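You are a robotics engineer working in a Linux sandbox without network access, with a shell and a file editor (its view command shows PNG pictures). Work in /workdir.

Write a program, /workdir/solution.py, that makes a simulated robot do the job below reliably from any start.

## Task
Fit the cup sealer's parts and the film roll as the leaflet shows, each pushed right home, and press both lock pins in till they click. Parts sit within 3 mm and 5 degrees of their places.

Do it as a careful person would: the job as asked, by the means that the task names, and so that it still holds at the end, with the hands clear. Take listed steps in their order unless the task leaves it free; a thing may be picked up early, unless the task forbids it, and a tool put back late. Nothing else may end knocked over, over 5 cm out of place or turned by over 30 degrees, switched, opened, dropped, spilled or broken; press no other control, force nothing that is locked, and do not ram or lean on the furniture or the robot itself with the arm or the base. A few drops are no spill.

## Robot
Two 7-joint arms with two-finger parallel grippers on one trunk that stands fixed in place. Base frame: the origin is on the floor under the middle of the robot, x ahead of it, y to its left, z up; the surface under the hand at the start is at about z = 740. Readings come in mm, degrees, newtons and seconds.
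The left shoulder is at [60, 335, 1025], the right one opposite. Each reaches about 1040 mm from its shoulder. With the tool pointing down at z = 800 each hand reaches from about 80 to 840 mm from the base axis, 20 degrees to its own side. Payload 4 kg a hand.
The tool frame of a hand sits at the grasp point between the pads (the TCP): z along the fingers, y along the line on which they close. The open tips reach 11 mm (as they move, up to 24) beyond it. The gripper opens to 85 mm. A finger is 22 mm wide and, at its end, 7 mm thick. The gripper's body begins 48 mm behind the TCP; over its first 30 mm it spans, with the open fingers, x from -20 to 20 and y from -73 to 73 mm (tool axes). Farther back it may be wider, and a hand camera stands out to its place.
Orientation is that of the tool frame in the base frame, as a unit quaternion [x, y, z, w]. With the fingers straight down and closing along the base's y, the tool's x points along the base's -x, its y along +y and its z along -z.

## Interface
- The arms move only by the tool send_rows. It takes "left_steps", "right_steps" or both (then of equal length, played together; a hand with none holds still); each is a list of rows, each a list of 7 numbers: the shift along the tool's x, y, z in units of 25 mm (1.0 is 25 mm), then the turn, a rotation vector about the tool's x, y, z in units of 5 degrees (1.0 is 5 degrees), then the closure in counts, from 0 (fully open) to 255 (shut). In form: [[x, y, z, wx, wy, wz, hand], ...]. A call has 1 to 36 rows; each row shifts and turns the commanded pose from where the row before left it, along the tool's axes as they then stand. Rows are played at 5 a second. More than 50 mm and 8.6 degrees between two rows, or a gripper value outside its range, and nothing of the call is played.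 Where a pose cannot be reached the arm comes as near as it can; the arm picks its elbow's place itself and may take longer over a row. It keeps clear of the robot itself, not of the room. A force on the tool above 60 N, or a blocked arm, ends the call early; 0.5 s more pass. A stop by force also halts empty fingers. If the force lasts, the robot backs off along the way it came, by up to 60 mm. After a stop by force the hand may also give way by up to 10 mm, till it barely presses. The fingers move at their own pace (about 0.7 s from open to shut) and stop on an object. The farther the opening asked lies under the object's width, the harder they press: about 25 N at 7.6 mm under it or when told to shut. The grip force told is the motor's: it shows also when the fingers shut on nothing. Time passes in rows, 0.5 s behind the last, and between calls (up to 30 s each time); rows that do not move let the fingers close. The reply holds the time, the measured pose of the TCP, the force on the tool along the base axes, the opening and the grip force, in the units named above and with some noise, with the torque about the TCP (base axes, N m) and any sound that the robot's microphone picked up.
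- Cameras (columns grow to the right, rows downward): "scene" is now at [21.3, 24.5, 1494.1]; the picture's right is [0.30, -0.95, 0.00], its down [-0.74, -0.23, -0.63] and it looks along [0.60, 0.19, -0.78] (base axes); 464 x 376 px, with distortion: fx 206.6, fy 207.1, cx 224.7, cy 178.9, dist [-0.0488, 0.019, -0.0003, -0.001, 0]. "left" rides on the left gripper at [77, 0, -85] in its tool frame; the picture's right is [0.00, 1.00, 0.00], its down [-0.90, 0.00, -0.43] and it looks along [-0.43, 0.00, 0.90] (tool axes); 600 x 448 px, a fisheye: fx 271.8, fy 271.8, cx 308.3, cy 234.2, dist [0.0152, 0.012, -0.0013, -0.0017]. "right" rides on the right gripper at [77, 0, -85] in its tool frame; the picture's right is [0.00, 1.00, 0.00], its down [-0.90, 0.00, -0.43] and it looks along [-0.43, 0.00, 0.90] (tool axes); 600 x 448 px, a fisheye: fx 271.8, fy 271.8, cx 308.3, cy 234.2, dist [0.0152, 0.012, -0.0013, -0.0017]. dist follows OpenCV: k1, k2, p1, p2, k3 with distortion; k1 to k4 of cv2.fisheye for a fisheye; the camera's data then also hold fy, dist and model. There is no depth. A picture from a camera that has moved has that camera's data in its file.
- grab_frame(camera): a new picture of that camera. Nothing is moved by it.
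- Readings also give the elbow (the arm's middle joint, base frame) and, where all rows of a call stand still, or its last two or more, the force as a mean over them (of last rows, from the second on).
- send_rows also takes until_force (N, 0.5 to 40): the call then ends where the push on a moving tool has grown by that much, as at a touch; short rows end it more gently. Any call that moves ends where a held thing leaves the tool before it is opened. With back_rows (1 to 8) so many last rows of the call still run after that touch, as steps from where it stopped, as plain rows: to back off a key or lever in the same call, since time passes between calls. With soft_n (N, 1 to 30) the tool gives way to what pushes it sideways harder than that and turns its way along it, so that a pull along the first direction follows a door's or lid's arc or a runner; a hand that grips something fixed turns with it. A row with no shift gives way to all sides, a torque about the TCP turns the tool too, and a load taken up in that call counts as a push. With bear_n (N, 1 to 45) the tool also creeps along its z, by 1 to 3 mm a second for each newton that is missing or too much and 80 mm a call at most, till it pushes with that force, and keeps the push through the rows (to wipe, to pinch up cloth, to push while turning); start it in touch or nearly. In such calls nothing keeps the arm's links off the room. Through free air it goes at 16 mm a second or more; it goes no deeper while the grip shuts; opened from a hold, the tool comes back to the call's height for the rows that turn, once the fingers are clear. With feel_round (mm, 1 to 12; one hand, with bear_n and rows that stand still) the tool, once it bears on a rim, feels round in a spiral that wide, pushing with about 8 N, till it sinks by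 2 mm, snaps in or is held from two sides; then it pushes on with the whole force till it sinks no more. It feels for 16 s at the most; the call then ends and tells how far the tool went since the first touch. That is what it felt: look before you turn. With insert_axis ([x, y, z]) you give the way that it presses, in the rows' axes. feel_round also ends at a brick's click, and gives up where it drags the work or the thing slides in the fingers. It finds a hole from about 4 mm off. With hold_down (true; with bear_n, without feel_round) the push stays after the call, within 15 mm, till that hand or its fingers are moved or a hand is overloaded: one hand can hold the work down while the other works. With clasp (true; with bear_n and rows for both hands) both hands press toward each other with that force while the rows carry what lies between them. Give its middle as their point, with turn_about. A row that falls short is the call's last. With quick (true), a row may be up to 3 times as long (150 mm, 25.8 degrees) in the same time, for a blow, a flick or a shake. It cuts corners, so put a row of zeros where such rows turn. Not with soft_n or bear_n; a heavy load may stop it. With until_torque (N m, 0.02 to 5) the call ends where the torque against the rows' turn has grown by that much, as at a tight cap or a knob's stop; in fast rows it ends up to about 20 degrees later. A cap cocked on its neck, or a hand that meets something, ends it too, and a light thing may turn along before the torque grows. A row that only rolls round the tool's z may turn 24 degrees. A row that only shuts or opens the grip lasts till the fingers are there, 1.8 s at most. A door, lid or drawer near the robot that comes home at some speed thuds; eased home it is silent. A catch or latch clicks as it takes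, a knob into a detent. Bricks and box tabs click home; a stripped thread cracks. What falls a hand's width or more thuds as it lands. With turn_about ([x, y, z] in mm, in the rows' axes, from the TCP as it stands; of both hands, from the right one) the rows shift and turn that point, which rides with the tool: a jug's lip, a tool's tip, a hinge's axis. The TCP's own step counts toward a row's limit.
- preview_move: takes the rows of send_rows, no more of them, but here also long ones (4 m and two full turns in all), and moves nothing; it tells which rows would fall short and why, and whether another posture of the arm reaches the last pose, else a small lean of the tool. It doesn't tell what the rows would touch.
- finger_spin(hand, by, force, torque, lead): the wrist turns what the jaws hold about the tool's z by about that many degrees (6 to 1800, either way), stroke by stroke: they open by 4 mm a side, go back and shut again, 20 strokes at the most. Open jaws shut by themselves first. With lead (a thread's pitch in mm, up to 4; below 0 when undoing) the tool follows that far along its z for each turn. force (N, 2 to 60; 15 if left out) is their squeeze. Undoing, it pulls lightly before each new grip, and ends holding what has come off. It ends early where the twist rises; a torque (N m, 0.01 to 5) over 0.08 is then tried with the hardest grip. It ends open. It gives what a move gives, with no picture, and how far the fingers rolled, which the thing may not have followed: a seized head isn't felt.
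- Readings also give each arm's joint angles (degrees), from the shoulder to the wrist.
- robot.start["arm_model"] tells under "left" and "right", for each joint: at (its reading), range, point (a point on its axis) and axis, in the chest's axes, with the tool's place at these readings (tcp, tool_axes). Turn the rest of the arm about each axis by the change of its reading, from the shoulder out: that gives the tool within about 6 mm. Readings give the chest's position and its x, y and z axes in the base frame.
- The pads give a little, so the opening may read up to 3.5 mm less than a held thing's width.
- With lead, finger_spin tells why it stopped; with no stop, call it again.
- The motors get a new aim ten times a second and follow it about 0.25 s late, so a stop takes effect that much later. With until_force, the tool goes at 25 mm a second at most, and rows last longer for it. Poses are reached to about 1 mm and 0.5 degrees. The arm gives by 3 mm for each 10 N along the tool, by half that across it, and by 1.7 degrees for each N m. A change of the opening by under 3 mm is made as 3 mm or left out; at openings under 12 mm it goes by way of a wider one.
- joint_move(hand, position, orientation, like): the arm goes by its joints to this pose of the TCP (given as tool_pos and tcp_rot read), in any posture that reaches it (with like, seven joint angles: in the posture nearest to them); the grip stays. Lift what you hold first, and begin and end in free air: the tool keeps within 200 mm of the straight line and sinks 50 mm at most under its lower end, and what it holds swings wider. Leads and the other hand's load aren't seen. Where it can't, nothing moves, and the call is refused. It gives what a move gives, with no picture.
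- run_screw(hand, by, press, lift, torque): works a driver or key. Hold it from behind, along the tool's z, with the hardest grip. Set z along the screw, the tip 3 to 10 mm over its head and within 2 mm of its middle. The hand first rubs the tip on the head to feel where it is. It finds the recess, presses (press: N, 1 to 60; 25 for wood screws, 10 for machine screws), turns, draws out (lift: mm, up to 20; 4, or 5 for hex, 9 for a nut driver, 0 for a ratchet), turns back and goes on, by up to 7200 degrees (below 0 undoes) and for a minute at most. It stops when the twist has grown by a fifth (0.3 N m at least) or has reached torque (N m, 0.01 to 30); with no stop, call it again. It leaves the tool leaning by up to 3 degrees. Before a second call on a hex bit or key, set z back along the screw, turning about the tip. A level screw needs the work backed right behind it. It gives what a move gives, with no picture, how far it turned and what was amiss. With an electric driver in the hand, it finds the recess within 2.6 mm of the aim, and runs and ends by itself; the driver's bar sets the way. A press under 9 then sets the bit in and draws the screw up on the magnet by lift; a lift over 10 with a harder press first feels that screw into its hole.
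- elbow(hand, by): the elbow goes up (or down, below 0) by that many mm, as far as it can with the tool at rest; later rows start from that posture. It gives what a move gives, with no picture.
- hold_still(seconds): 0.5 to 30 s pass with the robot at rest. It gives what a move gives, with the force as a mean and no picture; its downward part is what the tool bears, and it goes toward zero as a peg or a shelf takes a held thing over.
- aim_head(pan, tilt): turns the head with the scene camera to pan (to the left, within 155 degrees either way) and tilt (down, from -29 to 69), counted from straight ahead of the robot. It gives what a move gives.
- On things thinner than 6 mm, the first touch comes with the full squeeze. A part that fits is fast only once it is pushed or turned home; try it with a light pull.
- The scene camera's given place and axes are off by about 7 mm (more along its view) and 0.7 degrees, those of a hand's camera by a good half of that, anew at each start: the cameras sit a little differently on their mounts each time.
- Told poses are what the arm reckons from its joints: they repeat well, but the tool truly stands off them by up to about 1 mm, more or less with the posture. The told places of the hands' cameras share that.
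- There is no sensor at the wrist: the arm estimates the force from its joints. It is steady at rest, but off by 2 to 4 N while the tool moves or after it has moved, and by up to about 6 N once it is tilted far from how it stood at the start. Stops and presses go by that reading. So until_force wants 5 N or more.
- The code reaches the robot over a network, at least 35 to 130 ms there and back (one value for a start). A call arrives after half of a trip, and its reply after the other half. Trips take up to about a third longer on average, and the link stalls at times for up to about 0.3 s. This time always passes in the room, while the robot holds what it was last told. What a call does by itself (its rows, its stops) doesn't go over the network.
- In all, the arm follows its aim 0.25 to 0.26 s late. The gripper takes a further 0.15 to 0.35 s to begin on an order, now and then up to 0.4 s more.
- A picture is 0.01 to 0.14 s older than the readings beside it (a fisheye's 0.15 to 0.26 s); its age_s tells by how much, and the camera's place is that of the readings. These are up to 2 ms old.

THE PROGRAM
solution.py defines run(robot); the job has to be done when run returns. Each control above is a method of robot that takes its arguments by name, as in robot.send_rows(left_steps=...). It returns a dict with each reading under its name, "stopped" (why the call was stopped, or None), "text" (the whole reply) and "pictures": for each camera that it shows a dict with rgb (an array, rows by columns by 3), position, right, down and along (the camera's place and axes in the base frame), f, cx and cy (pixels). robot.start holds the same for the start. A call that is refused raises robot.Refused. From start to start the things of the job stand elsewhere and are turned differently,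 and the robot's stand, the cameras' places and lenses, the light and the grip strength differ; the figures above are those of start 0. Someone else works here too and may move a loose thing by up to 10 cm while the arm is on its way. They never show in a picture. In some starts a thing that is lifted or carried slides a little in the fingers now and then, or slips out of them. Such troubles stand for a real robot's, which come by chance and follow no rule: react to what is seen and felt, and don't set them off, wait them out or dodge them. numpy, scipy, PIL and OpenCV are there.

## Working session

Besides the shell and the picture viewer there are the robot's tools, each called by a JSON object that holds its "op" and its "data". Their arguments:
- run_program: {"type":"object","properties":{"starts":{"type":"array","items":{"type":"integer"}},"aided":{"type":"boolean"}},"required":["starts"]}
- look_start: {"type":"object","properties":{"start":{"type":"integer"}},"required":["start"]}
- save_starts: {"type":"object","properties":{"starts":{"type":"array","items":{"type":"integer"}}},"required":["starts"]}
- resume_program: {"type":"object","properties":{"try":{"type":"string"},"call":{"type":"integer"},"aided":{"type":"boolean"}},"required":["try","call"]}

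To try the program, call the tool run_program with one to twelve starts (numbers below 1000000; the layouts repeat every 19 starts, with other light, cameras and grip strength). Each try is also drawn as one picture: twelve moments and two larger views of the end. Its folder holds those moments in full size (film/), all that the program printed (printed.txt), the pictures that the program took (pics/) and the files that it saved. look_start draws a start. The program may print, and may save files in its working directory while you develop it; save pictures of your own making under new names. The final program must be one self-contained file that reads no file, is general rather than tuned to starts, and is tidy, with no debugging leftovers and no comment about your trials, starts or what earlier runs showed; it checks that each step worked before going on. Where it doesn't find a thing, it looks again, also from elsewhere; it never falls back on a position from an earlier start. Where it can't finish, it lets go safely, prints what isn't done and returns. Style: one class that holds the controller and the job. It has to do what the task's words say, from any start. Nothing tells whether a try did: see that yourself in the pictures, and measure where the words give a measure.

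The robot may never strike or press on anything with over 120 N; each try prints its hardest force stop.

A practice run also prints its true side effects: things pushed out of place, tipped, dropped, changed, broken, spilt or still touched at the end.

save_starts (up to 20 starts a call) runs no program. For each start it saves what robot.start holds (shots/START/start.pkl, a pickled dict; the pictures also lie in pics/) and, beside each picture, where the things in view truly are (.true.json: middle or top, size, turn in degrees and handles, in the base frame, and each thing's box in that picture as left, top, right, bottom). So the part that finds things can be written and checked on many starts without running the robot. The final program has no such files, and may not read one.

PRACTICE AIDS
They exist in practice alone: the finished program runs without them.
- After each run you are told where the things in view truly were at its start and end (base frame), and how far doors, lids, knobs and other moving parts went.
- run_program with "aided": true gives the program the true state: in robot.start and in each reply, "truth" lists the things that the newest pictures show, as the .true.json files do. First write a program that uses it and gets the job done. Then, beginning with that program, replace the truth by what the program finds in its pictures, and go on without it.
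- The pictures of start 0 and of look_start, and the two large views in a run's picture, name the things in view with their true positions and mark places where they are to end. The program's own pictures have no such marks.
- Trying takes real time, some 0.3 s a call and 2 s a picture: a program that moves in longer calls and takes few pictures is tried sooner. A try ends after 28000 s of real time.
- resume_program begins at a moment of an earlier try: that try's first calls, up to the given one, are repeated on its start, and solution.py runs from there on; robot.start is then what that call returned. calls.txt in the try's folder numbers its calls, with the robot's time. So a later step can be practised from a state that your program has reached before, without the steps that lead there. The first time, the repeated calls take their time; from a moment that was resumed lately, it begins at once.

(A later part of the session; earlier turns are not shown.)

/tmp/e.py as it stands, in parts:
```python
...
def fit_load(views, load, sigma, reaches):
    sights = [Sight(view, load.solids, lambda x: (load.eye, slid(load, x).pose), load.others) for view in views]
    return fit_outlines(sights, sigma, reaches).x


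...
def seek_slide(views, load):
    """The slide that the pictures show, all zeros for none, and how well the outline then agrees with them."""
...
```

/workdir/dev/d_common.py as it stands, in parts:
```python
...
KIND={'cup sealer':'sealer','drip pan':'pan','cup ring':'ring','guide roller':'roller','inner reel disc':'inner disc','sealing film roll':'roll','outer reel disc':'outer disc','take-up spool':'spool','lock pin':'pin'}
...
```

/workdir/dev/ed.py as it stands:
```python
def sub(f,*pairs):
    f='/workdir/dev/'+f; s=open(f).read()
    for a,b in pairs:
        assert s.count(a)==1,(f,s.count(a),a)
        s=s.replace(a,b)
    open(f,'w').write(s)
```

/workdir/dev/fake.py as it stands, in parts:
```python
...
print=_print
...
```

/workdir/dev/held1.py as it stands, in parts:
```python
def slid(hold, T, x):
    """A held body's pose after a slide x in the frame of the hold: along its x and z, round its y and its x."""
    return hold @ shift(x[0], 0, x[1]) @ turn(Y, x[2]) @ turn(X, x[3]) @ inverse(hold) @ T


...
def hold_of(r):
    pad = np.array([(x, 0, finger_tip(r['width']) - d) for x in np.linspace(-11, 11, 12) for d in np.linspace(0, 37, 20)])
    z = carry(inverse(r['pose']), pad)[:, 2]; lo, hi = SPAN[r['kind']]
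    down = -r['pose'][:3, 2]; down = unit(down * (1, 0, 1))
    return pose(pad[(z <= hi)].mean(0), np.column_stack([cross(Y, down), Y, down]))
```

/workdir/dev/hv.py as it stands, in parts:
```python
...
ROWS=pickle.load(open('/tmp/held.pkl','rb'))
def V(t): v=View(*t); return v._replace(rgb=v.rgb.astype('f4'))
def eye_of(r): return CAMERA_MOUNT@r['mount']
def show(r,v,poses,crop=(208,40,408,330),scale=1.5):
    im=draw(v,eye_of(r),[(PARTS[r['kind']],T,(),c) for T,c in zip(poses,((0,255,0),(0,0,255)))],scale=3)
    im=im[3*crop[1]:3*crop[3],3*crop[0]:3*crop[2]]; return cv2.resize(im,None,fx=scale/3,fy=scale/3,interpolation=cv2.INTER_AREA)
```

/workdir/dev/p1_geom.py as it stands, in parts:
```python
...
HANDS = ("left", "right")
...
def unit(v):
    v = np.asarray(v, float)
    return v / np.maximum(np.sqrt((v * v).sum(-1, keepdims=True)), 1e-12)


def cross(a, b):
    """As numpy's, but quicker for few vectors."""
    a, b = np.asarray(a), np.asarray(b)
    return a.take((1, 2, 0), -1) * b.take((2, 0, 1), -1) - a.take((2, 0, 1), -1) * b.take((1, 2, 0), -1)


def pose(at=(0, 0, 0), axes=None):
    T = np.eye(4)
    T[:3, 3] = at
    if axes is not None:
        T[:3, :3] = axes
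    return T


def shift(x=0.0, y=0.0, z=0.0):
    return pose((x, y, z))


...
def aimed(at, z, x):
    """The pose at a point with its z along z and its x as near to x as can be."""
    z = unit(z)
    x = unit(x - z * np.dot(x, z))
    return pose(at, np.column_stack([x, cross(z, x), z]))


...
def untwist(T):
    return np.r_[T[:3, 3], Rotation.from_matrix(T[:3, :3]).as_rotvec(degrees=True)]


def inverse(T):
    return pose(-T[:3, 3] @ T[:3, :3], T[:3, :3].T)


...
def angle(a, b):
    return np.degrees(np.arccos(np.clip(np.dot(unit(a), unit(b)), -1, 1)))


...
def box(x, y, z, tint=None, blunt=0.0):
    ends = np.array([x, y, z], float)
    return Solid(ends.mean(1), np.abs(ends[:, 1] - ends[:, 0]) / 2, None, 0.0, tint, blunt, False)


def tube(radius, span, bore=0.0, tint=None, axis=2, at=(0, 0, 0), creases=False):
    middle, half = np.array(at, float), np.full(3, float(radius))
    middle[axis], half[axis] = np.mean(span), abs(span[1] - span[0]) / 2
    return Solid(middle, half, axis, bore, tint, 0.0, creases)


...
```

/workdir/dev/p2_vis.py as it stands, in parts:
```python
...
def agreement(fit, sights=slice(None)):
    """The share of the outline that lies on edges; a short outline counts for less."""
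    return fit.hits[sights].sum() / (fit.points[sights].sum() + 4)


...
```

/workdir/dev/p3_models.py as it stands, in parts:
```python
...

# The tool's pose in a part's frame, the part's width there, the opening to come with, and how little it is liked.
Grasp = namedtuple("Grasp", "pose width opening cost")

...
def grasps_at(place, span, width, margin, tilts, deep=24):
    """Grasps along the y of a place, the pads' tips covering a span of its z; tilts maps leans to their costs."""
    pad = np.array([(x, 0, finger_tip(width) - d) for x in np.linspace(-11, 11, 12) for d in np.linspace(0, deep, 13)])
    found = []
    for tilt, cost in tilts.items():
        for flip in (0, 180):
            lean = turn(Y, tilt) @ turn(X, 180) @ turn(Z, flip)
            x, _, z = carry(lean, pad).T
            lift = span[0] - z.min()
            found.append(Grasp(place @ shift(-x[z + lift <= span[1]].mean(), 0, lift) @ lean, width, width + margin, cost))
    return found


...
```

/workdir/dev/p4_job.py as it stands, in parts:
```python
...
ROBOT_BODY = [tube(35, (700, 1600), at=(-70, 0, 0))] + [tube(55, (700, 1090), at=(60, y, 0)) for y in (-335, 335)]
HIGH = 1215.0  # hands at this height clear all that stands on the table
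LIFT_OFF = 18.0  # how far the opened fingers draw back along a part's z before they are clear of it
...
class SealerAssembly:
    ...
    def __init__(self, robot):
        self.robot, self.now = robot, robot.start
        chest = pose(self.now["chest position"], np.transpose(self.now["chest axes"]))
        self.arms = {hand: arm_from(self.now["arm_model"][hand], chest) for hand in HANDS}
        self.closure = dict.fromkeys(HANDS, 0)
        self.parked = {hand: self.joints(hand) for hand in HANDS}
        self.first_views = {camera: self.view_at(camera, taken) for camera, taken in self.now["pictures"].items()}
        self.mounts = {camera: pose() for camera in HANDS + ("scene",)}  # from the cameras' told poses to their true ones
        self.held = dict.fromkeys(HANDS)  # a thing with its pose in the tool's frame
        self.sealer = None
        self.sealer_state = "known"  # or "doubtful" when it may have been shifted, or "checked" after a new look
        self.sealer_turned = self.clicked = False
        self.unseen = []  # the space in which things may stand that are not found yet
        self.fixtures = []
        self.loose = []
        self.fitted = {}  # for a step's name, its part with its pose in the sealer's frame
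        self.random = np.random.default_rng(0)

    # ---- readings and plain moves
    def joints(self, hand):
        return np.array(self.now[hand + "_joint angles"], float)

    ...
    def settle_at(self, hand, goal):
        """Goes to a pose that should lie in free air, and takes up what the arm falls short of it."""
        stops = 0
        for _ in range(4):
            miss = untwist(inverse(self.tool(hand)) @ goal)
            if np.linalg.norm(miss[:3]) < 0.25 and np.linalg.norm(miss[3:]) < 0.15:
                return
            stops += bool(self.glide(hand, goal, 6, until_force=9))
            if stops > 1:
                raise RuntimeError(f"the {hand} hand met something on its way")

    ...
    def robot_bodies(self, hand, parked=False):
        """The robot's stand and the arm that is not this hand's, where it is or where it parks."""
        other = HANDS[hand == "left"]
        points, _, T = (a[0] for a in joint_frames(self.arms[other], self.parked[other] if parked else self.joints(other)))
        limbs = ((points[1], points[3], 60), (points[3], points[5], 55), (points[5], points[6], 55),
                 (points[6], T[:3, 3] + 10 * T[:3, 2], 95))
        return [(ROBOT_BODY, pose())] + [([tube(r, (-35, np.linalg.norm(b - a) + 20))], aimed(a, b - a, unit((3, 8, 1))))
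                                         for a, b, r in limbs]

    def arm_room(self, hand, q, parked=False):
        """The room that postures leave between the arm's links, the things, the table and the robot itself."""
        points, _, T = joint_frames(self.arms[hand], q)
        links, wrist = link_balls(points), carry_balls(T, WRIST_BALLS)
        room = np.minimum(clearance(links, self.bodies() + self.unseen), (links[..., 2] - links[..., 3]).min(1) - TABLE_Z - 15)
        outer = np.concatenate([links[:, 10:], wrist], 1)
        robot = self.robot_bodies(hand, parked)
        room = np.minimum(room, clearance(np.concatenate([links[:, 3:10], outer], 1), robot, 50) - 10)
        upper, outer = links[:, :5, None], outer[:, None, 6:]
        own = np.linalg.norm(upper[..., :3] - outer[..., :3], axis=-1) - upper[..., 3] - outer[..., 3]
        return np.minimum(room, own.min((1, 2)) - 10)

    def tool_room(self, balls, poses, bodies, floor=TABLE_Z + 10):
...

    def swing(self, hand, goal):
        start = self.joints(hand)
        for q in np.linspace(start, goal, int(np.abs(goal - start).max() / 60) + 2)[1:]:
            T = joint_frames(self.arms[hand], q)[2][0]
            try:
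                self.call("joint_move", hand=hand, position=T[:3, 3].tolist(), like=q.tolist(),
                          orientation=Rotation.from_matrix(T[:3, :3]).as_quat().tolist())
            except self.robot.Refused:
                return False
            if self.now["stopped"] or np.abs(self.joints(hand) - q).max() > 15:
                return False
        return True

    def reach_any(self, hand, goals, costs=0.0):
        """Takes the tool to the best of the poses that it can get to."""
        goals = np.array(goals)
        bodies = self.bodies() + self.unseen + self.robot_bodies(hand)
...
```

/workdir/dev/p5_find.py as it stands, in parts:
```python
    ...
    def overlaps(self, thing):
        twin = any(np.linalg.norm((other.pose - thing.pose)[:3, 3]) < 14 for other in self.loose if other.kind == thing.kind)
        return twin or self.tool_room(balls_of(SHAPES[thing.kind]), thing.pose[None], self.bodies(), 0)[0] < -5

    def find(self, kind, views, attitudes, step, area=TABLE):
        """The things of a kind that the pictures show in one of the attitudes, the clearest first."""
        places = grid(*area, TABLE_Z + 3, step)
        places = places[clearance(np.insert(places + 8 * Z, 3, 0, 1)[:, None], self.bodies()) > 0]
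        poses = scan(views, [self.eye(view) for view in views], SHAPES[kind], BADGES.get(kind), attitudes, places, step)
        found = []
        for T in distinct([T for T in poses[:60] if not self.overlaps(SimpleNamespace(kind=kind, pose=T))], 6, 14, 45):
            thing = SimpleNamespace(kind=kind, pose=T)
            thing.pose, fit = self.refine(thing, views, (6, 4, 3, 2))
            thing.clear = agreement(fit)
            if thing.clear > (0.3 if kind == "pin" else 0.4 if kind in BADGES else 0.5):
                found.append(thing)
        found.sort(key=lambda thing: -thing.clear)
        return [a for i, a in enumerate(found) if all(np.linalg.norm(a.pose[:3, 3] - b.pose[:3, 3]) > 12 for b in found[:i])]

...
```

```bash
cd /workdir/dev; cat /tmp/e.py; echo ------; cat /tmp/h2.py; echo ------; cat d_common.py; cat mk.sh ed.py lg.sh
```

```text
from ed import sub
sub('p2_vis.py',
('''# ---------------------------------------------------------------- searching the table
''','''# ---------------------------------------------------------------- searching the table
'''),
('''            light += grey.sum(1) * ((eye[:3, 3] - T[:3, 3]) @ T[:3, 2] > 100) / np.linalg.norm(eye[:3, 3] - T[:3, 3])
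    return angles[ndimage.gaussian_filter1d(light, 3, mode="wrap").argmax()]
''','''            light += grey.sum(1) * ((eye[:3, 3] - T[:3, 3]) @ T[:3, 2] > 100) / np.linalg.norm(eye[:3, 3] - T[:3, 3])
    return angles[ndimage.gaussian_filter1d(light, 3, mode="wrap").argmax()] if light.any() else 0


# ---------------------------------------------------------------- a part between the fingers

# In the tool's frame: the camera, the part's solids and pose, the hold, and the bodies that may hide the part.
# The hold lies in the middle of the pads' touch; its z is the way that gravity pulled when the part was gripped.
Load = namedtuple("Load", "eye solids pose hold others")


def slid(load, x):
    """The load after a slide along the hold's x and z and round its y and x."""
    slide = shift(x[0], 0, x[1]) @ turn(Y, x[2]) @ turn(X, x[3])
    return load._replace(pose=load.hold @ slide @ inverse(load.hold) @ load.pose)


def fit_load(views, load, sigma, reaches):
    sights = [Sight(view, load.solids, lambda x: (load.eye, slid(load, x).pose), load.others) for view in views]
    return fit_outlines(sights, sigma, reaches).x


def telling_outline(view, load):
    """A load's outline, with the weight that each point has in telling whether it has sunk or swung."""
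    points, pixels, normal, tint, _ = outline(view, load.eye, load.solids, load.pose, load.others, 3.0)
    moved = [project(view, carry(inverse(load.eye) @ slid(load, x).pose, points)) - pixels for x in np.eye(4)[1:3]]
    weight = (np.array(moved) * normal).sum(2) ** 2
    return points, pixels, normal, tint, (weight / (weight.sum(1, keepdims=True) + 1)).mean(0)


def load_agreement(views, load):
    """The weighted share of a load's outline that lies on edges in all of the pictures."""
    _, pixels, normal, tint, weight = telling_outline(views[-1], load)
    edges = [edge_offsets(view, pixels, normal, tint, 2) for view in views]
    return weight @ np.min([clear * np.exp(-(offset / 1.2) ** 4) for offset, clear in edges], 0)


def oddness(x):
    """How unlikely slides are: parts sink and swing, but hardly go sideways or up."""
    sideways, down, swing = np.abs(x[..., 0]), x[..., 1], np.abs(x[..., 2])
    return 0.04 * np.maximum(sideways - 0.25 * down, 0) + np.maximum(0.004 * down, -0.06 * down) + 0.003 * swing


def slide_guesses(views, load):
    """The slides that best lay a load's outline on the pictures' edges; one that is held far off its middle only swings."""
    fields = [{tint: edge_field(view, tint, 1.5) for tint in {s.tint for s in load.solids if s.tint} | {ANY}} for view in views]
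    lever = carry(inverse(load.hold) @ load.pose, load.solids[0].middle)[0]
    slides = np.array([(side, 0, down) for down in range(25 if abs(lever) < 50 else 1) for side in range(-6, 7)
                       if abs(side) <= 1 + down / 4], float)
    offsets, found = slides @ load.hold[:3, :3].T @ load.eye[:3, :3], []
    for middle in range(-45, 46, 9):
        points, _, normal, tints, weight = telling_outline(views[-1], slid(load, (0, 0, middle, 0)))
        if weight.sum() < 0.5:
            continue
        few = np.searchsorted(np.cumsum(weight) / weight.sum(), (np.arange(40) + 0.5) / 40)
        for swing in middle + np.arange(-4, 4.5, 0.75):
            spots = carry(inverse(load.eye) @ slid(load, (0, 0, swing, 0)).pose, points[few])
            pixels = project(views[-1], spots + offsets[:, None])
            x = np.column_stack([slides[:, ::2], np.tile((swing, 0), (len(slides), 1))])
            total = -oddness(x)
            for tint in fields[0]:
                own = (tints[few] == tint).all(1)
                total += np.min([along_field(field[tint], tint, pixels[:, own], normal[few][own]) for field in fields], 0).sum(1) / 40
            found += [(total[i], x[i]) for i in np.argsort(-total)[:2]]
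    kept = []
    for _, x in sorted(found, key=lambda entry: -entry[0]):
        if len(kept) < 4 and all(np.abs(x - other).max() > 2 for other in kept):
            kept.append(x)
    return kept


def seek_slide(views, load):
    """The slide that the pictures show, all zeros for none, and how well the outline then agrees with them."""
    best = np.zeros(4)
    clear = score = load_agreement(views, slid(load, fit_load(views, load, (0.15, 0.15, 0.1, 0.05), (2,))))
    for x in slide_guesses(views, load) if clear < 0.85 else ():
        x = x + fit_load(views, slid(load, x), (0.7, 1, 0.7, 0.01 + 0.03 * abs(load.pose[1, 3])), (3, 2))
        share = load_agreement(views, slid(load, x))
        if share - 0.1 - oddness(x) > score:
            best, clear, score = x, share, share - 0.1 - oddness(x)
    return best, clear
'''),
('''def scan(views, eyes,''','''def along_field(field, tint, pixels, normal):
    """How well the edges at pixels (n, m, 2) agree with the outward ways (m, 2) of an outline."""
    way = (normal @ (1, 1j)) ** (1 if any(tint) else 2)
    return (sample(field, pixels) * np.column_stack([way.real, way.imag])).sum(2)


def scan(views, eyes,'''),
('''                way = (normal[few][own] @ (1, 1j)) ** (1 if any(tint) else 2)
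                total += (sample(image, pixels[:, own]) * np.column_stack([way.real, way.imag])).sum((1, 2)) / len(few)
''','''                total += along_field(image, tint, pixels[:, own], normal[few][own]).sum(1) / len(few)
'''))
------
exec(open('/workdir/dev/hv.py').read())
src=open('/workdir/dev/held1.py').read(); exec(src[src.index('SPAN ='):])
np.set_printoptions(precision=1)
TIP={'pan':(0,74,0)}; t0=time.time(); n=0; low=[]
for i,r in enumerate(ROWS):
    if i%2!=int(sys.argv[1]) or r['kind']=='pin': continue
    kind=r['kind']; L=Load(eye_of(r),PARTS[kind],r['pose'],hold_of(r),()); L=slid(L,fit_load([V(r['first'])],L,(.7,.7,.2,.1),(4,3,2)))
    for k,v in enumerate(r['views']):
        view=V(v['view']); others=()
        if 'sealer' in v: others=[(SEALER,v['sealer'])]
        x,clear=seek_slide([view],L._replace(others=others)); S=slid(L,x).pose; T=L.pose; e=v['err']; n+=1
        d=carry(S,MID[kind])-carry(T,MID[kind]); tip=np.linalg.norm(carry(S,TIP.get(kind,(0,0,0)))-carry(T,TIP.get(kind,(0,0,0))))
        truly=np.hypot(e[0],e[2])>2.8 or abs(e[3])>2.2; wrong=np.hypot(*(d-e[:3])[::2])>2.2
        if ((truly or tip>2) and wrong) or clear<0.33: print(f"{i}.{k} {kind[:6]} true({e[0]:.0f},{e[2]:.0f},{e[3]:.0f}) est({d[0]:.0f},{d[2]:.0f}) x{x} {clear:.2f}")
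print((time.time()-t0)/n)
------


import time, pickle, os, traceback
_LOG=open('log.txt','a',buffering=1)
_print=print
def print(*a,**k): _print(*a,**k,file=_LOG)
np.set_printoptions(precision=2, suppress=True, linewidth=200)
KIND={'cup sealer':'sealer','drip pan':'pan','cup ring':'ring','guide roller':'roller','inner reel disc':'inner disc','sealing film roll':'roll','outer reel disc':'outer disc','take-up spool':'spool','lock pin':'pin'}
def true_things(now):
    tr=now.get('truth') or []; tr=tr['things'] if isinstance(tr,dict) else tr; out=[]
    for t in tr:
        if t['name'] not in KIND: continue
        c=t['centre']; T=pose((c[0],c[1],t['foot_top_z'][0]))@turn(Z,t['yaw'])
        if t['tilt']>45: T=pose(c)@turn(Z,t['yaw']-90)@turn(Y,90)@shift(0,0,-22.5)
        out.append(SimpleNamespace(kind=KIND[t['name']],pose=T))
    return out
MID={'pan':(0,0,9),'ring':(0,0,11),'roller':(0,0,67.5),'inner disc':(0,0,37.5),'roll':(0,0,65),'outer disc':(0,0,21.5),'spool':(0,0,76.5),'pin':(0,0,22.5)}
class Counting:
    def __init__(s,robot,n=0): s.r=robot; s.n=n; s.start=robot.start; s.Refused=robot.Refused; s.t=0
    def __getattr__(s,name):
        f=getattr(s.r,name)
        def g(**k):
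            s.n+=1; t=time.time()
            try: return f(**k)
            except s.Refused as e: print('   REFUSED',name,e); raise
            finally: s.t+=time.time()-t
        return g
_fit=fit_outlines; FITS=[]
def fit_outlines(sights,sigma,reaches=(10,6,3,2),start=None):
    f=_fit(sights,sigma,reaches,start); FITS.append(f); del FITS[:-60]; return f
def fs(f): return f'{f.x} {agreement(f):.2f}/{f.points.sum()}'
PICNO={}
def freeze(o):
    if isinstance(o,View) and id(o.rgb) in PICNO: o=o._replace(rgb=PICNO[id(o.rgb)][0])
    if isinstance(o,tuple) and hasattr(o,'_fields'): return ('__nt',type(o).__name__,[freeze(a) for a in o])
    if isinstance(o,SimpleNamespace): return ('__ns',freeze(o.__dict__))
    if isinstance(o,(list,tuple)): return type(o)(freeze(a) for a in o)
    if isinstance(o,dict): return {k:freeze(a) for k,a in o.items()}
    return o
def thaw(o):
    if isinstance(o,tuple) and len(o) and isinstance(o[0],str) and o[0]=='__nt': return globals()[o[1]](*[thaw(a) for a in o[2]])
    if isinstance(o,tuple) and len(o) and isinstance(o[0],str) and o[0]=='__ns': return SimpleNamespace(**thaw(o[1]))
    if isinstance(o,(list,tuple)): return type(o)(thaw(a) for a in o)
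    if isinstance(o,dict): return {k:thaw(a) for k,a in o.items()}
    return o
class Dev(SealerAssembly):
    def __init__(s,robot,state=None):
        s.npic=0
        if state:
            s.__dict__.update(thaw(pickle.load(open(state,'rb')))); s.robot=Counting(robot,s.robot); s.now=robot.start; s.npic=0
        else: super().__init__(Counting(robot))
        s.t0=time.time(); s.quiet=False
    def log(s,*a): print(f'[{s.robot.n} {s.now["clock"]:.0f}s]',*a)
    def state(s):
        d={k:v for k,v in s.__dict__.items() if k not in('now','first_views')}; d['robot']=s.robot.n; return d
    def save(s,name):
        pickle.dump(freeze(s.state()),open(f'state_{name}.pkl','wb')); s.log('SAVED',name,f'real {time.time()-s.t0:.0f}s robot {s.robot.t:.0f}s')
    def rec(s,name,*args):
        d=s.state(); d['now']={k:v for k,v in s.now.items() if k not in('pictures','text','arm_model')}
        with open('trace.pkl','ab') as f: pickle.dump(freeze((name,d,args)),f)
    def view_at(s,c,taken):
        v=super().view_at(c,taken); PICNO[id(v.rgb)]=((c,np.asarray(taken['position']).round(1).tolist(),s.npic),v.rgb); s.npic+=1; return v
    def call(s,control,**k):
        try: return super().call(control,**k)
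        finally:
            r=s.now['stopped']; h=k.get('hand') or ('left' if 'left_steps' in k else 'right')
            extra={a:b for a,b in s.now.items() if not a.startswith(('left','right','chest','head','stopped')) and a not in('text','pictures','clock','stopped','truth') and b}
            if r or extra or 'bear_n' in k or k.get('until_force',9)!=9:
                rows=np.array(k.get(h+'_steps',[[0]*7])); F=s.force(h)@(s.sealer[:3,:3] if s.sealer is not None else np.eye(3))
                s.log('   ',control[:4],h[0],f'{np.linalg.norm(rows[:,:3].sum(0))*25:.1f}mm',{a[:7]:b for a,b in k.items() if 'steps' not in a and a not in('like','position','orientation','hand','insert_axis')},'F',F.round(1),'at',carry(inverse(s.sealer),s.tool(h)[:3,3]).round(1) if s.sealer is not None else '',f'o {s.opening(h):.1f}','STOP '+str(r)[11:80].replace('the force on the tool changed by as much as was asked','')[:50] if r else '',extra or '')
    def set_grip(s,h,o):
        super().set_grip(h,o)
        if o==0: s.log('  grip',h,s.opening(h),s.now[h+'_grasp_force'])
    def find_sealer(s,views):
        s.rec('find_sealer',views); super().find_sealer(views)
    def fit_mounts(s,views,T):
        if len(views)>6: s.rec('fit_mounts',views,T)
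        r=super().fit_mounts(views,T); f=FITS[-1]; s.log('mounts',len(views),f'{r[2]:.2f}',untwist(r[0])[[0,1,2,5]],*((f.x[6:12],f.x[12:],(f.hits/(f.points+1))) if len(views)>6 else ())); return r
    def find_parts(s,views,*a):
        s.rec('find_parts',views); n=len(s.loose); t=time.time(); super().find_parts(views,*a)
        s.log('found',' | '.join(f'{t.kind} {t.pose[:3,3].round().astype(int)}{"" if t.pose[2,2]>.9 else " LYING"} {t.clear:.2f}' for t in s.loose[n:]),'missing',s.missing(),f'{time.time()-t:.0f}s','leaflet',[untwist(T)[[0,1,5]] for o,T in s.fixtures])
    def track(s,thing,views,before):
        s.rec('track',thing,views); was=thing.pose
        try: return super().track(thing,views,before)
        finally: s.log('  track',thing.kind,(thing.pose-was)[:3,3].round(1),'at',thing.pose[:3,3].round(1),*[f'{agreement(f):.2f}' for f in FITS[-3:]],FITS[-1].points,'err',s.err(thing.kind,thing.pose))
    def err(s,kind,T,R=np.eye(3)):
        tr=s.now.get('truth') or []; tr=tr['things'] if isinstance(tr,dict) else tr
        c=carry(T,MID[kind]); tt=[t for t in tr if KIND.get(t['name'])==kind]
        if not tt: return ''
        t=min(tt,key=lambda t:np.linalg.norm(t['centre']-c)); return f"{((t['centre']-c)@R).round(1)} {t['tilt']-angle(T[:3,2],Z):.0f}"
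    def track_sealer(s,views,load=()):
        s.rec('track_sealer',views,load); FITS.clear()
        try: return super().track_sealer(views,load)
        finally: s.log('  sealer',*[f'{f.x[[0,1,2,5]].round(1)} {agreement(f):.2f}/{f.points.sum()}' for f in FITS])
    def find_sealer_again(s):
        super().find_sealer_again(); s.log('  SEALER AGAIN',untwist(s.sealer)[[0,1,5]],*[f'{agreement(f):.2f}' for f in FITS[-4:]])
    def track_held(s,h,view):
        s.rec('track_held',h,view); r=super().track_held(h,view); s.log('  held','SLID' if r else '','true-est',s.err(s.held[h].kind,s.tool(h)@s.held[h].pose,s.tool(h)[:3,:3])); return r
    def enter(s,h,home,out,rim):
        s.log('  enter rim',rim,'left %.1f'%s.short_of(h,home,out)); super().enter(h,home,out,rim)
    def slide_home(s,h,step,home,out,short=0):
        r=super().slide_home(h,step,home,out,short); s.log('  slid',step.name,'short',short,'left %.1f'%s.short_of(h,home,out),'felt',r); return r
    def push(s,step):
        s.log('  PUSH',step.name); r=super().push(step); s.log('  pushed',r); return r
    def put_back(s,h):
        s.log('  PUT BACK'); super().put_back(h)
    def plans(s,step):
        t=time.time(); o=super().plans(step)
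        if o: p=o[0]; g=p.grasp.pose; s.log(f'PLAN {step.name} {p.hand} cost {p.cost:.0f} tilt {angle(g[:3,2],-Z):.0f} w {p.grasp.width} cam {"up" if g[2,0]>0.01 else "dn"} n={len(o)} {time.time()-t:.1f}s')
        return o
    def route(s,h,goal,*a):
        t=time.time(); w=super().route(h,goal,*a)
        if w is None or time.time()-t>3: s.log('  route',h,w and len(w),s.room(h,np.array([s.joints(h),goal])),f'{time.time()-t:.1f}s')
        return w
    def complete(s,step):
        s.save([a.name for a in STEPS].index(step.name)); r=super().complete(step); s.log('DONE' if r else 'FAILED',step.name); return r
def run(robot):
    d=Dev(robot)
    try: d.run()
    except Exception: print(traceback.format_exc()); _print(traceback.format_exc()[-300:])
    _print(''.join(dict.fromkeys(l for l in open('log.txt') if not l.startswith('[')))[:600])
#!/bin/bash
cd /workdir/dev; cat p1_geom.py p2_vis.py p3_models.py p4_job.py p5_find.py p6_fit.py "$@" > ../solution.py; python -m py_compile ../solution.py && rm -rf ../__pycache__
def sub(f,*pairs):
    f='/workdir/dev/'+f; s=open(f).read()
    for a,b in pairs:
        assert s.count(a)==1,(f,s.count(a),a)
        s=s.replace(a,b)
    open(f,'w').write(s)
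#!/bin/bash
# lg.sh run_start from to
sed -n "/$2/,/$3/p" /workdir/runs/$1/log.txt | sed "s/{'until_f': \([0-9]*\)[.0]*}/u\1/; s/ (\(left\|right\) hand): the force on the tool chan.*//; s/  */ /g" | cut -c1-${W:-170} | grep -v "SAVED" | head -${4:-60}
```

```bash
cd /workdir/dev; export OMP_NUM_THREADS=1 OPENBLAS_NUM_THREADS=1; git init -q . 2>/dev/null; git add -A >/dev/null 2>&1; git commit -qm "state at run 012" 2>&1 | tail -1; PYTHONPATH=. python3 /tmp/e.py && ./mk.sh d_common.py && cat hv.py && sed -n '/^SPAN =/,$p' held1.py && (python3 /tmp/h2.py 0 > /tmp/h0.txt & python3 /tmp/h2.py 1 > /tmp/h1.txt; wait); cat /tmp/h0.txt /tmp/h1.txt | sort -n | head -80
```

```text
bash: line 175: git: command not found
exec(open('/workdir/dev/tr.py').read())
ROWS=pickle.load(open('/tmp/held.pkl','rb'))
def V(t): v=View(*t); return v._replace(rgb=v.rgb.astype('f4'))
def eye_of(r): return CAMERA_MOUNT@r['mount']
def show(r,v,poses,crop=(208,40,408,330),scale=1.5):
    im=draw(v,eye_of(r),[(PARTS[r['kind']],T,(),c) for T,c in zip(poses,((0,255,0),(0,0,255)))],scale=3)
    im=im[3*crop[1]:3*crop[3],3*crop[0]:3*crop[2]]; return cv2.resize(im,None,fx=scale/3,fy=scale/3,interpolation=cv2.INTER_AREA)
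SPAN = {'pan': (2.5, 17), 'ring': (15, 22), 'roller': (113, 135), 'inner disc': (46, 70), 'roll': (100, 130), 'outer disc': (32, 43), 'spool': (100, 135), 'pin': (30, 45)}
def hold_of(r):
    pad = np.array([(x, 0, finger_tip(r['width']) - d) for x in np.linspace(-11, 11, 12) for d in np.linspace(0, 37, 20)])
    z = carry(inverse(r['pose']), pad)[:, 2]; lo, hi = SPAN[r['kind']]
    down = -r['pose'][:3, 2]; down = unit(down * (1, 0, 1))
    return pose(pad[(z <= hi)].mean(0), np.column_stack([cross(Y, down), Y, down]))
0.2774065685272217
0.3290529579951845
33.1 pan true(0,3,3) est(-2,2) x[-1.2  0.8 -1.3  0. ] 0.80
33.2 pan true(1,3,2) est(-1,4) x[ 0.6  0.1 -4.3  0. ] 0.64
35.0 roller true(8,2,-7) est(5,7) x[ 0.9  4.   7.1 -0. ] 0.57
35.1 roller true(13,4,-13) est(12,7) x[ 0.2  2.  13.5 -0. ] 0.70
46.0 pan true(2,-2,-0) est(-0,0) x[0. 0. 0. 0.] 0.79
57.4 pan true(-2,4,3) est(-13,21) x[  0.8  -0.3 -25.   -0. ] 0.70
80.1 inner  true(43,3,38) est(30,8) x[-0.1 13.7 29.1 -0. ] 0.30
80.2 inner  true(44,3,40) est(0,0) x[0. 0. 0. 0.] 0.07
82.1 roll true(-8,22,-9) est(-8,19) x[ -4.3  12.8 -15.1   0.6] 0.58
82.2 roll true(-7,19,-6) est(-5,16) x[ -2.5  11.2 -12.5  -0.1] 0.38
86.1 roller true(2,5,-1) est(0,0) x[0. 0. 0. 0.] 0.69
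86.2 roller true(2,5,-1) est(0,0) x[0. 0. 0. 0.] 0.66
94.4 pan true(0,1,2) est(-3,2) x[-1.8  0.2 -2.4  0. ] 0.93
102.4 pan true(-1,4,3) est(-3,2) x[-1.1 -1.6 -4.8 -0. ] 0.93
103.3 ring true(-1,4,2) est(0,0) x[0. 0. 0. 0.] 0.31
106.2 pan true(1,-1,1) est(1,3) x[ 1.6  0.6 -2.1 -0. ] 0.80
106.4 pan true(-0,-1,-0) est(0,3) x[ 1.3  0.2 -2.3 -0. ] 0.78
```

```bash
cd /workdir/dev; export OMP_NUM_THREADS=1 OPENBLAS_NUM_THREADS=1; mkdir -p bak; tar czf bak/c7_start.tgz p?_*.py d_common.py; cat > /tmp/h3.py <<'E'
exec(open('/workdir/dev/hv.py').read())
src=open('/workdir/dev/held1.py').read(); exec(src[src.index('SPAN ='):])
np.set_printoptions(precision=1)
from collections import defaultdict
D=defaultdict(list)
for i,r in enumerate(ROWS):
    if r['kind']=='pin': continue
    kind=r['kind']; L=Load(eye_of(r),PARTS[kind],r['pose'],hold_of(r),()); x=fit_load([V(r['first'])],L,(.7,.7,.2,.1),(4,3,2)); S=slid(L,x).pose
    d=untwist(inverse(L.pose)@S); D[kind].append(np.r_[np.hypot(d[0],d[1]),d[2],x])
for k,v in D.items():
    v=np.array(v); print(k,len(v),'foot lateral',np.sort(v[:,0]),'axial mean/sd',v[:,1].mean().round(1),v[:,1].std().round(1))
import json,glob
m=[]
for s in range(19):
    T={}
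    for f in glob.glob(f'/workdir/shots/{s}/pics/*.true.json'):
        j=json.load(open(f)); j=j['things'] if isinstance(j,dict) else j
        for t in j:
            if t['name'] in KIND and t['name']!='cup sealer': T[tuple(t['centre'])]=t['name']
    P=np.array(list(T))[:,:2]; d=np.linalg.norm(P[:,None]-P,axis=2)+999*np.eye(len(P)); m.append(int(d.min()))
print(m)
E
python3 /tmp/h3.py; cat tr.py | head -50; cat fake.py
```

```text
pan 18 foot lateral [0.  0.  0.  0.1 0.1 0.3 0.3 0.4 0.4 0.5 0.5 0.5 0.5 0.6 0.6 0.7 0.8 0.8] axial mean/sd -0.1 0.6
ring 16 foot lateral [0.  0.  0.1 0.1 0.1 0.2 0.2 0.3 0.3 0.5 0.6 0.6 0.7 0.8 0.9 1.1] axial mean/sd 0.0 0.5
roller 36 foot lateral [0.  0.  0.  0.1 0.1 0.2 0.2 0.2 0.2 0.2 0.2 0.2 0.3 0.3 0.3 0.3 0.3 0.3 0.3 0.3 0.4 0.4 0.4 0.4 0.4 0.4 0.4 0.5 0.5 0.5 0.5 0.6 0.7 0.7 0.7 0.8] axial mean/sd 0.0 0.3
inner disc 13 foot lateral [0.1 0.1 0.1 0.2 0.2 0.2 0.3 0.3 0.4 0.5 0.6 0.6 0.7] axial mean/sd 0.0 0.6
roll 13 foot lateral [0.3 0.4 0.6 0.6 0.7 0.7 0.8 0.9 0.9 1.1 1.4 1.8 2.2] axial mean/sd -0.0 0.4
outer disc 8 foot lateral [0.1 0.2 0.2 0.2 0.2 0.3 0.6 0.8] axial mean/sd -0.1 0.2
spool 8 foot lateral [0.  0.2 0.2 0.3 0.3 0.3 0.5 0.6] axial mean/sd -0.2 0.4
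[65, 65, 51, 65, 65, 65, 65, 65, 65, 65, 65, 65, 65, 65, 65, 65, 65, 65, 65]
# offline loader for trace.pkl of a run
import json,pickle,sys,time,glob,os
os.chdir('/tmp')
exec(''.join(open(f'/workdir/dev/{f}.py').read() for f in ('p1_geom','p2_vis','p3_models','p4_job','p5_find','p6_fit','d_common')))
print=_print
np.set_printoptions(precision=1,suppress=True,linewidth=170)
sys.path.insert(0,'/workdir/dev')
from mont import mont
_P={}
def pics(run):
    if run not in _P:
        _P[run]=[(f[:-5]+'.png',json.load(open(f))) for f in sorted(glob.glob(f'/workdir/runs/{run}/pics/*.json')) if 'true' not in f]
    return _P[run]
def fill(run,o):
    if isinstance(o,View):
        if isinstance(o.rgb,tuple):
            c,p,n=o.rgb
            cand=[(abs(i-n),f,j) for i,(f,j) in enumerate(pics(run)) if f.endswith(c+'.png') and np.abs(np.array(j['position'])-p).max()<0.11]
            _,f,j=min(cand,key=lambda a:a[0]); j=dict(j,rgb=cv2.imread(f)[...,::-1],model='fisheye' if o.fisheye else 'x',dist=o.dist)
            v=rigid(o._replace(rgb=view_of(c,j,o.balls).rgb)); NAMES[id(v.rgb)]=(os.path.basename(f),v.rgb); return v
        return o
    if isinstance(o,(list,tuple)) and not hasattr(o,'_fields'): return type(o)(fill(run,a) for a in o)
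    return o
NAMES={}; ALPHA=[0.0]
def rigid(v):
    if v.camera=='scene': return v
    b=v.balls[np.abs(v.balls[:,3]-19)<1e-6]; b=b[:3] if v.camera=='left' else b[-3:]
    R=v.pose[:3,:3]@CAMERA_MOUNT[:3,:3].T; at=b[:,:3].mean(0)+R@(CAMERA_MOUNT[:3,3]+(0,0,66)); assert np.linalg.norm(at-v.pose[:3,3])<4,(at,v.pose)
    return v._replace(pose=pose(at+ALPHA[0]*(v.pose[:3,3]-at),v.pose[:3,:3]))
def trace(run):
    out=[]
    with open(f'/workdir/runs/{run}/trace.pkl','rb') as f:
        while True:
            try: out.append(pickle.load(f))
            except EOFError: return out
def entry(run,e):
    name,d,args=thaw(e); j=SealerAssembly.__new__(SealerAssembly); j.unseen=[]; j.__dict__.update(d); return name,j,fill(run,args)
def truths(j):
    tr=j.now.get('truth') or []; return tr['things'] if isinstance(tr,dict) else tr
def draw(view,eye,items,scale=2,gain=1.3):
    im=(255*np.clip(view.rgb/255,0,1)**(1/gain)).astype('u1')[...,::-1]; im=cv2.resize(im,None,fx=scale,fy=scale,interpolation=cv2.INTER_CUBIC)
    for solids,T,others,col in items:
        _,px,n,tint,_=outline(view,eye,solids,T,others)
        for p in px: cv2.circle(im,tuple(int(round(a)) for a in ((p+.5)*scale-.5)*8),8,col,-1,cv2.LINE_AA,3)
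    return im
# kinematic stand-in for the robot: tests the planning only
import json,pickle,sys,time
exec(''.join(open(f'/workdir/dev/{f}.py').read() for f in ('p1_geom','p2_vis','p3_models','p4_job','p5_find','p6_fit','d_common')))
from off import truth,leaflet
print=_print
np.set_printoptions(precision=1,suppress=True,linewidth=170)
class Fake:
    class Refused(Exception): pass
    def __init__(s,n):
        s.start=dict(pickle.load(open(f'/workdir/shots/{n}/start.pkl','rb'))); s.st=dict(s.start); chest=pose(s.st['chest position'],np.transpose(s.st['chest axes']))
        s.arms={h:arm_from(s.st['arm_model'][h],chest) for h in HANDS}; s.job=None; s.worst=99
    def setq(s,h,q):
        T=joint_frames(s.arms[h],q)[2][0]; s.st[h+'_joint angles']=q.tolist(); s.st[h+'_tool_pos']=T[:3,3].tolist(); s.st[h+'_tcp_rot']=Rotation.from_matrix(T[:3,:3]).as_quat().tolist()
    def joint_move(s,hand,position,orientation,like):
        s.st['stopped']=None; s.st['clock']+=0.6+np.abs(np.array(like)-s.st[hand+'_joint angles']).max()/17; s.setq(hand,np.array(like)); return dict(s.st)
    def hold_still(s,seconds): s.st['stopped']=None; s.st['clock']+=seconds+.5; return dict(s.st)
    def aim_head(s,**k): return dict(s.st)
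    def send_rows(s,**k):
        s.st['stopped']='touch' if k.get('until_force') in(8,26) and np.linalg.norm((k.get('left_steps') or k['right_steps'])[0][:3])*25<1.31 else None
        if s.st['stopped']:
            for h in HANDS:
                if h+'_steps' in k: k[h+'_steps']=k[h+'_steps'][:4]
        for h in HANDS:
            if h+'_steps' in k:
                q=np.array([s.st[h+'_joint angles']]); T=joint_frames(s.arms[h],q)[2][0]
                for r in k[h+'_steps']:
                    assert np.linalg.norm(r[:3])<=2 and np.linalg.norm(r[3:6])<=(1.72 if np.abs(r[:5]).max()>1e-6 else 4.8),r
                    T=T@twist(np.array(r[:6])*(25,25,25,5,5,5)); q,m=follow(s.arms[h],q,T[None],3); s.st['clock']+=.2
                    if m[0]>2 or slack(s.arms[h],q)[0]<-5: print('   !! row',m,slack(s.arms[h],q))
                s.setq(h,q[0]); s.st['clock']+=.6; o=85.4*(1-r[6]/255)
                s.st[h+'_opening']=s.width if r[6]==255 and s.width else o
        return dict(s.st)
    width=0
if __name__=='__main__':
  class F(Dev):
    def picture(s,c): s.call('hold_still',seconds=.5); s.pics+=1; return 1
    pics=0
    def save(s,n): pass
    def find_sealer(s,v): s.sealer=[T for k,T in tr if k=='sealer'][0]
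    def find(s,*a): return [SimpleNamespace(pose=leaflet(n))]
    def find_parts(s,v): s.loose=[SimpleNamespace(kind=k,pose=T) for k,T in tr if k!='sealer']; print(' surveyed',len(v),s.pics,s.now['clock'])
    def fit_mounts(s,v,T): return T,s.mounts,1
    def track(s,t,v,b): return 1
    def track_held(s,h,v): pass
    def find_sealer_again(s): s.sealer_state="checked"; [s.park(h) for h in HANDS]; print("  turned",untwist(s.sealer)[[0,1,5]])
    def track_sealer(s,v,l=()): return s.sealer
    def call(s,c,**k): return SealerAssembly.call(s,c,**k)
    def set_grip(s,h,o): SealerAssembly.set_grip(s,h,o)
    def enter(s,*a): return SealerAssembly.enter(s,*a)
    def slide_home(s,*a): return SealerAssembly.slide_home(s,*a)
    def pick(s,p):
        s.robot.r.width=p.grasp.width; e=untwist(inverse(joint_frames(s.arms[p.hand],p.posture)[2][0])@shift(z=100)@p.thing.pose@turn(Z,p.spin)@p.grasp.pose)
        if np.abs(e).max()>1: print("ERR",e,p.posture)
        super().pick(p)
    def push(s,step):
        s.robot.r.width=0; r=SealerAssembly.push(s,step)
        if not r: print('    PUSH',step.name,r)
        return r
    def seat(s,step,felt): return super().seat(step,felt and len(sys.argv)>0 and not os.environ.get('PUSH'))
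    def log(s,*a):
        if a[0]!='DONE': Dev.log(s,*a)
  for n in map(int,sys.argv[1:]):
    print('layout',n); tr=truth(n); d=F(Fake(n))
    try: d.run()
    except RuntimeError as e: print('CRASH',e)
    print('clock',d.now['clock'],'calls',d.robot.n,'pics',d.pics)
```

```bash
cd /workdir/dev; cat > /tmp/e2.py <<'E'
from ed import sub
sub('p3_models.py',
('''# The tool's pose in a part's frame, the part's width there, the opening to come with, and how little it is liked.
Grasp = namedtuple("Grasp", "pose width opening cost")''',
'''# The tool's pose in a part's frame, the part's width there, the opening to come with, how little it is liked,
# and its hold (see Load).
Grasp = namedtuple("Grasp", "pose width opening cost hold")'''),
('''            found.append(Grasp(place @ shift(-x[z + lift <= span[1]].mean(), 0, lift) @ lean, width, width + margin, cost))
''','''            touch, down = z + lift <= span[1], -lean[2, :3]
            found.append(Grasp(place @ shift(-x[touch].mean(), 0, lift) @ lean, width, width + margin, cost,
                               aimed(pad[touch].mean(0), down, cross(Y, down))))
'''))
sub('p2_vis.py',
('''# The hold lies in the middle of the pads' touch; its z is the way that gravity pulled when the part was gripped.''',
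'''# The hold is a frame in the middle of the pads' touch, with its z down the part and its y from pad to pad.'''))
sub('p4_job.py',
('''HIGH = 1215.0''','''KEEP_OUT = [box((620, 1300), (-700, 700), (1500, 1900)), box((950, 1300), (-1200, 1200), (700, 1900)),
            box((-700, 1300), (-1200, -850), (700, 1900)), box((-700, 1300), (850, 1200), (700, 1900))]  # shelves and walls
HIGH = 1215.0'''),
('''        self.loose = []
''','''        self.loose = []
        self.rejected = []  # sightings of parts that a nearer look did not bear out
        self.bumps = {hand: np.zeros((0, 7)) for hand in HANDS}  # postures in which an arm met something unforeseen
'''),
('''            if np.linalg.norm(miss[:3]) < 0.25 and np.linalg.norm(miss[3:]) < 0.15:''',
'''            if np.linalg.norm(miss[:3]) < 0.3 and np.linalg.norm(miss[3:]) < 0.2:'''),
('''        """The robot's stand and the arm that is not this hand's, where it is or where it parks."""''',
'''        """The room, the robot's stand and the arm that is not this hand's, where it is or where it parks."""'''),
('''        return [(ROBOT_BODY, pose())] + [([tube(r, (-35, np.linalg.norm(b - a) + 20))], aimed(a, b - a, unit((3, 8, 1))))
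                                         for a, b, r in limbs]
''','''        arm = [([tube(r, (-35, np.linalg.norm(b - a) + 20))], aimed(a, b - a, unit((3, 8, 1)))) for a, b, r in limbs]
        return arm + [(ROBOT_BODY, pose())] + [([solid], pose()) for solid in KEEP_OUT]
'''),
('''        return np.minimum(room, own.min((1, 2)) - 10)
''','''        bumped = 3 * np.abs(q[:, None] - self.bumps[hand]).max(2).min(1, initial=90) - 20
        return np.min([room, own.min((1, 2)) - 10, bumped], 0)
'''),
('''    def swing(self, hand, goal):
        start = self.joints(hand)
        for q in np.linspace(start, goal, int(np.abs(goal - start).max() / 60) + 2)[1:]:
''','''    def swing(self, hand, goal, leg=45.0):
        """Goes straight to a posture in legs of some degrees, and in shorter ones where the robot refuses those."""
        start = self.joints(hand)
        length = np.abs(goal - start).max()
        for q in np.linspace(start, goal, int(length / leg) + 2)[1:]:
'''),
('''            except self.robot.Refused:
                return False
            if self.now["stopped"] or np.abs(self.joints(hand) - q).max() > 15:
                return False
''','''            except self.robot.Refused:
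                if min(leg, length) < 8 or not self.swing(hand, q, min(leg, length) / 2):
                    return False
            ahead = q - self.joints(hand)
            if self.now["stopped"]:
                self.bumps[hand] = np.vstack([self.bumps[hand], q - ahead * max(1 - 14 / (np.abs(ahead).max() + 1e-6), 0)])
            if self.now["stopped"] or np.abs(ahead).max() > 15:
                return False
'''))
sub('p5_find.py',
('''        twin = any(np.linalg.norm((other.pose - thing.pose)[:3, 3]) < 14 for other in self.loose if other.kind == thing.kind)
''','''        twin = any(np.linalg.norm((other.pose - thing.pose)[:3, 3]) < 25 for other in self.loose)
'''),
('''            thing.clear = agreement(fit)
''','''            thing.clear = agreement(fit) - 0.12 * sum(old.kind == kind and np.linalg.norm((old.pose - thing.pose)[:3, 3]) < 12
                                                      for old in self.rejected)
'''))
E
PYTHONPATH=. python3 /tmp/e2.py; grep -n "arm_room(" p*.py; grep -rhn "STOP" ../runs/012_*/log.txt | grep -v "send" | cut -c1-220 | head -8
```

```text
p4_job.py:115:    def arm_room(self, hand, q, parked=False):
p4_job.py:142:        return np.minimum(room, self.arm_room(hand, q))
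p4_job.py:158:            room, spare = np.minimum(room, self.arm_room(hand, q, True)), np.minimum(spare, slack(arm, q))
p4_old.py:94:    def arm_room(self, hand, q):
p4_old.py:119:        return np.minimum(room, self.arm_room(hand, q))
p4_old.py:135:            room, spare = np.minimum(room, self.arm_room(hand, q)), np.minimum(spare, slack(arm, q))
84:[310 569s]     join r 0.0mm {} F [1.2 1.7 1.7] at [432.6 233.4 820.1] o 13.7 STOP ght hand): the arm was blocked (hand on something  {'stops so far': 1}
85:[311 571s]     join r 0.0mm {} F [-0.   0.3  2.7] at [435.3 230.9 812.9] o 13.0 STOP ght hand): the force on the tool passed its limit  {'stops so far': '2, the hardest at 63 N'}
86:[312 573s]     join r 0.0mm {} F [-1.7  3.1  4.8] at [436.2 231.9 808. ] o 13.7 STOP ght hand): the force on the tool passed its limit  {'stops so far': '3, the hardest at 66 N'}
87:[313 574s]     join r 0.0mm {} F [-3.4  1.7  5.3] at [438.4 231.2 803.8] o 23.8 STOP ght hand): the force on the tool passed its limit  {'stops so far': '4, the hardest at 70 N'}
88:[314 576s]     join r 0.0mm {} F [-10.2 -27.3 -12.1] at [427.2 200.9 716.9] o 31.7 STOP ght hand): the force on the tool passed its limit  {'stops so far': '5, the hardest at 70 N'}
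89:[315 577s]     join r 0.0mm {} F [-1.4 -0.8 -1.6] at [430.1 204.9 714.5] o 47.2 STOP ght hand): the arm was blocked; the commanded pose {'stops so far': '6, the hardest at 70 N'}
50:[176 311s]     join r 0.0mm {} F [-0.4 -0.1  0.5] at [187.1 -66.  250.9] o 0.0 STOP ght hand): the held thing left the tool; the comma {'heard': 'thud'}
154:[483 821s]     join l 0.0mm {} F [-3.  -1.   1.9] at [-112.4  -30.6  771.8] o 0.0 STOP ft hand): the held thing left the tool; the comman {'heard': 'thud, thud'}
```

```bash
cd /workdir/dev; export OMP_NUM_THREADS=1 OPENBLAS_NUM_THREADS=1; cat > /tmp/h4.py <<'E'
exec(open('/workdir/dev/hv.py').read())
src=open('/workdir/dev/held1.py').read(); exec(src[src.index('SPAN ='):])
np.set_printoptions(precision=1)
ims=[]
for i,r in enumerate(ROWS):
    if r['kind']!='pin': continue
    kind=r['kind']; L=Load(eye_of(r),PARTS[kind],r['pose'],hold_of(r),()); x0=fit_load([V(r['first'])],L,(.7,.7,.2,.1),(4,3,2)); L=slid(L,x0)
    out=f"{i} tilt {angle(r['pose'][:3,2],-Z):.0f} x0 {x0[:3]}"
    for k,v in enumerate(r['views']):
        view=V(v['view']); others=[(SEALER,v['sealer'])] if 'sealer' in v else ()
        x,clear=seek_slide([view],L._replace(others=others)); e=v['err']
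        out+=f" | ({e[0]:.0f},{e[2]:.0f},{e[3]:.0f}) {x[:3] if x.any() else ''}{clear:.2f}"
    print(out)
    if len(ims)<12:
        for v in (r['first'],r['views'][0]['view'],r['views'][-1]['view']): ims.append(show(r,V(v),[L.pose],crop=(258,130,358,290),scale=2.5))
cv2.imwrite('/tmp/pins.png',np.vstack([np.hstack(ims[:6]),np.hstack(ims[6:12])]))
E
python3 /tmp/h4.py
```

```text
8 tilt 15 x0 [-0.2 -0.2 -0. ] | (-1,-0,1) [  0.3   1.9 -36.2]0.54 | (0,0,1) 0.25 | (-0,0,1) 0.18 | (-0,1,1) 0.19
17 tilt 15 x0 [-0.3 -0.3  0. ] | (-1,0,1) 0.39 | (-1,-0,1) [ -0.1   0.6 -33.2]0.55 | (-1,0,1) [  0.3   1.7 -34. ]0.53 | (-2,0,-0) [  0.1   1.1 -25.7]0.77
32 tilt 30 x0 [-0.2 -0.2  0. ] | (-2,1,-0) 0.35 | (-2,1,1) [-0.1 -0.2 -0.2]0.59 | (-2,1,1) 0.38 | (-2,1,1) 0.54
45 tilt 15 x0 [-0.1 -0.1  0. ] | (-1,-0,-0) [ -0.2   0.5 -32.5]0.59 | (-1,0,1) [ -0.    1.  -25.9]0.70 | (-0,0,-1) 0.25 | (-1,0,-0) [-0.1 -0.4 -1.7]0.47
56 tilt 30 x0 [ 0.3  0.1 -0. ] | (1,0,1) 0.48 | (0,1,1) 0.29 | (0,0,1) 0.23 | (0,1,1) 0.20
74 tilt 15 x0 [0.2 0.1 0. ] | (0,1,-0) 0.59 | (0,0,1) 0.49 | (0,0,1) 0.39 | (0,0,1) 0.29
75 tilt 15 x0 [0.1 0.1 0. ] | (0,0,1) 0.26 | (0,-0,1) 0.27 | (-0,1,1) 0.15 | (0,-0,1) 0.15
92 tilt 15 x0 [-0.3 -0.1 -0. ] | (-1,-0,-0) 0.47 | (-2,-0,-0) 0.46 | (-1,0,-0) 0.46 | (-2,1,-0) 0.50
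93 tilt 30 x0 [ 0.2  0.  -0. ] | (1,0,1) 0.38 | (-1,0,1) 0.23 | (-1,1,1) 0.07 | (-0,1,-0) [  0.8   8.  -24.3]0.33
121 tilt 30 x0 [-0.1 -0.2 -0. ] | (1,-3,-1) 0.57 | (1,-3,1) 0.44 | (1,-3,1) 0.43 | (1,-4,1) 0.62 | (-1,-6,-0) [1.  2.9 8.7]0.51 | (-1,-6,1) [-1.  4.  2.]0.53 | (-1,-6,1) [-1.   3.7  6.5]0.46
122 tilt 45 x0 [-0.  -0.4 -0. ] | (-1,1,-0) [ 0.   0.2 -2.5]0.60 | (-2,0,1) [-0.   0.1 -2.5]0.45 | (-1,1,1) 0.50 | (-2,1,-1) 0.59
123 tilt 30 x0 [-0.2 -0.3 -0. ] | (0,-3,0) [-0.1  0.1 -2.4]0.69 | (-0,-3,-0) 0.24 | (0,-3,1) 0.20 | (0,-3,-0) [ 0.1  2.2 23. ]0.34
```

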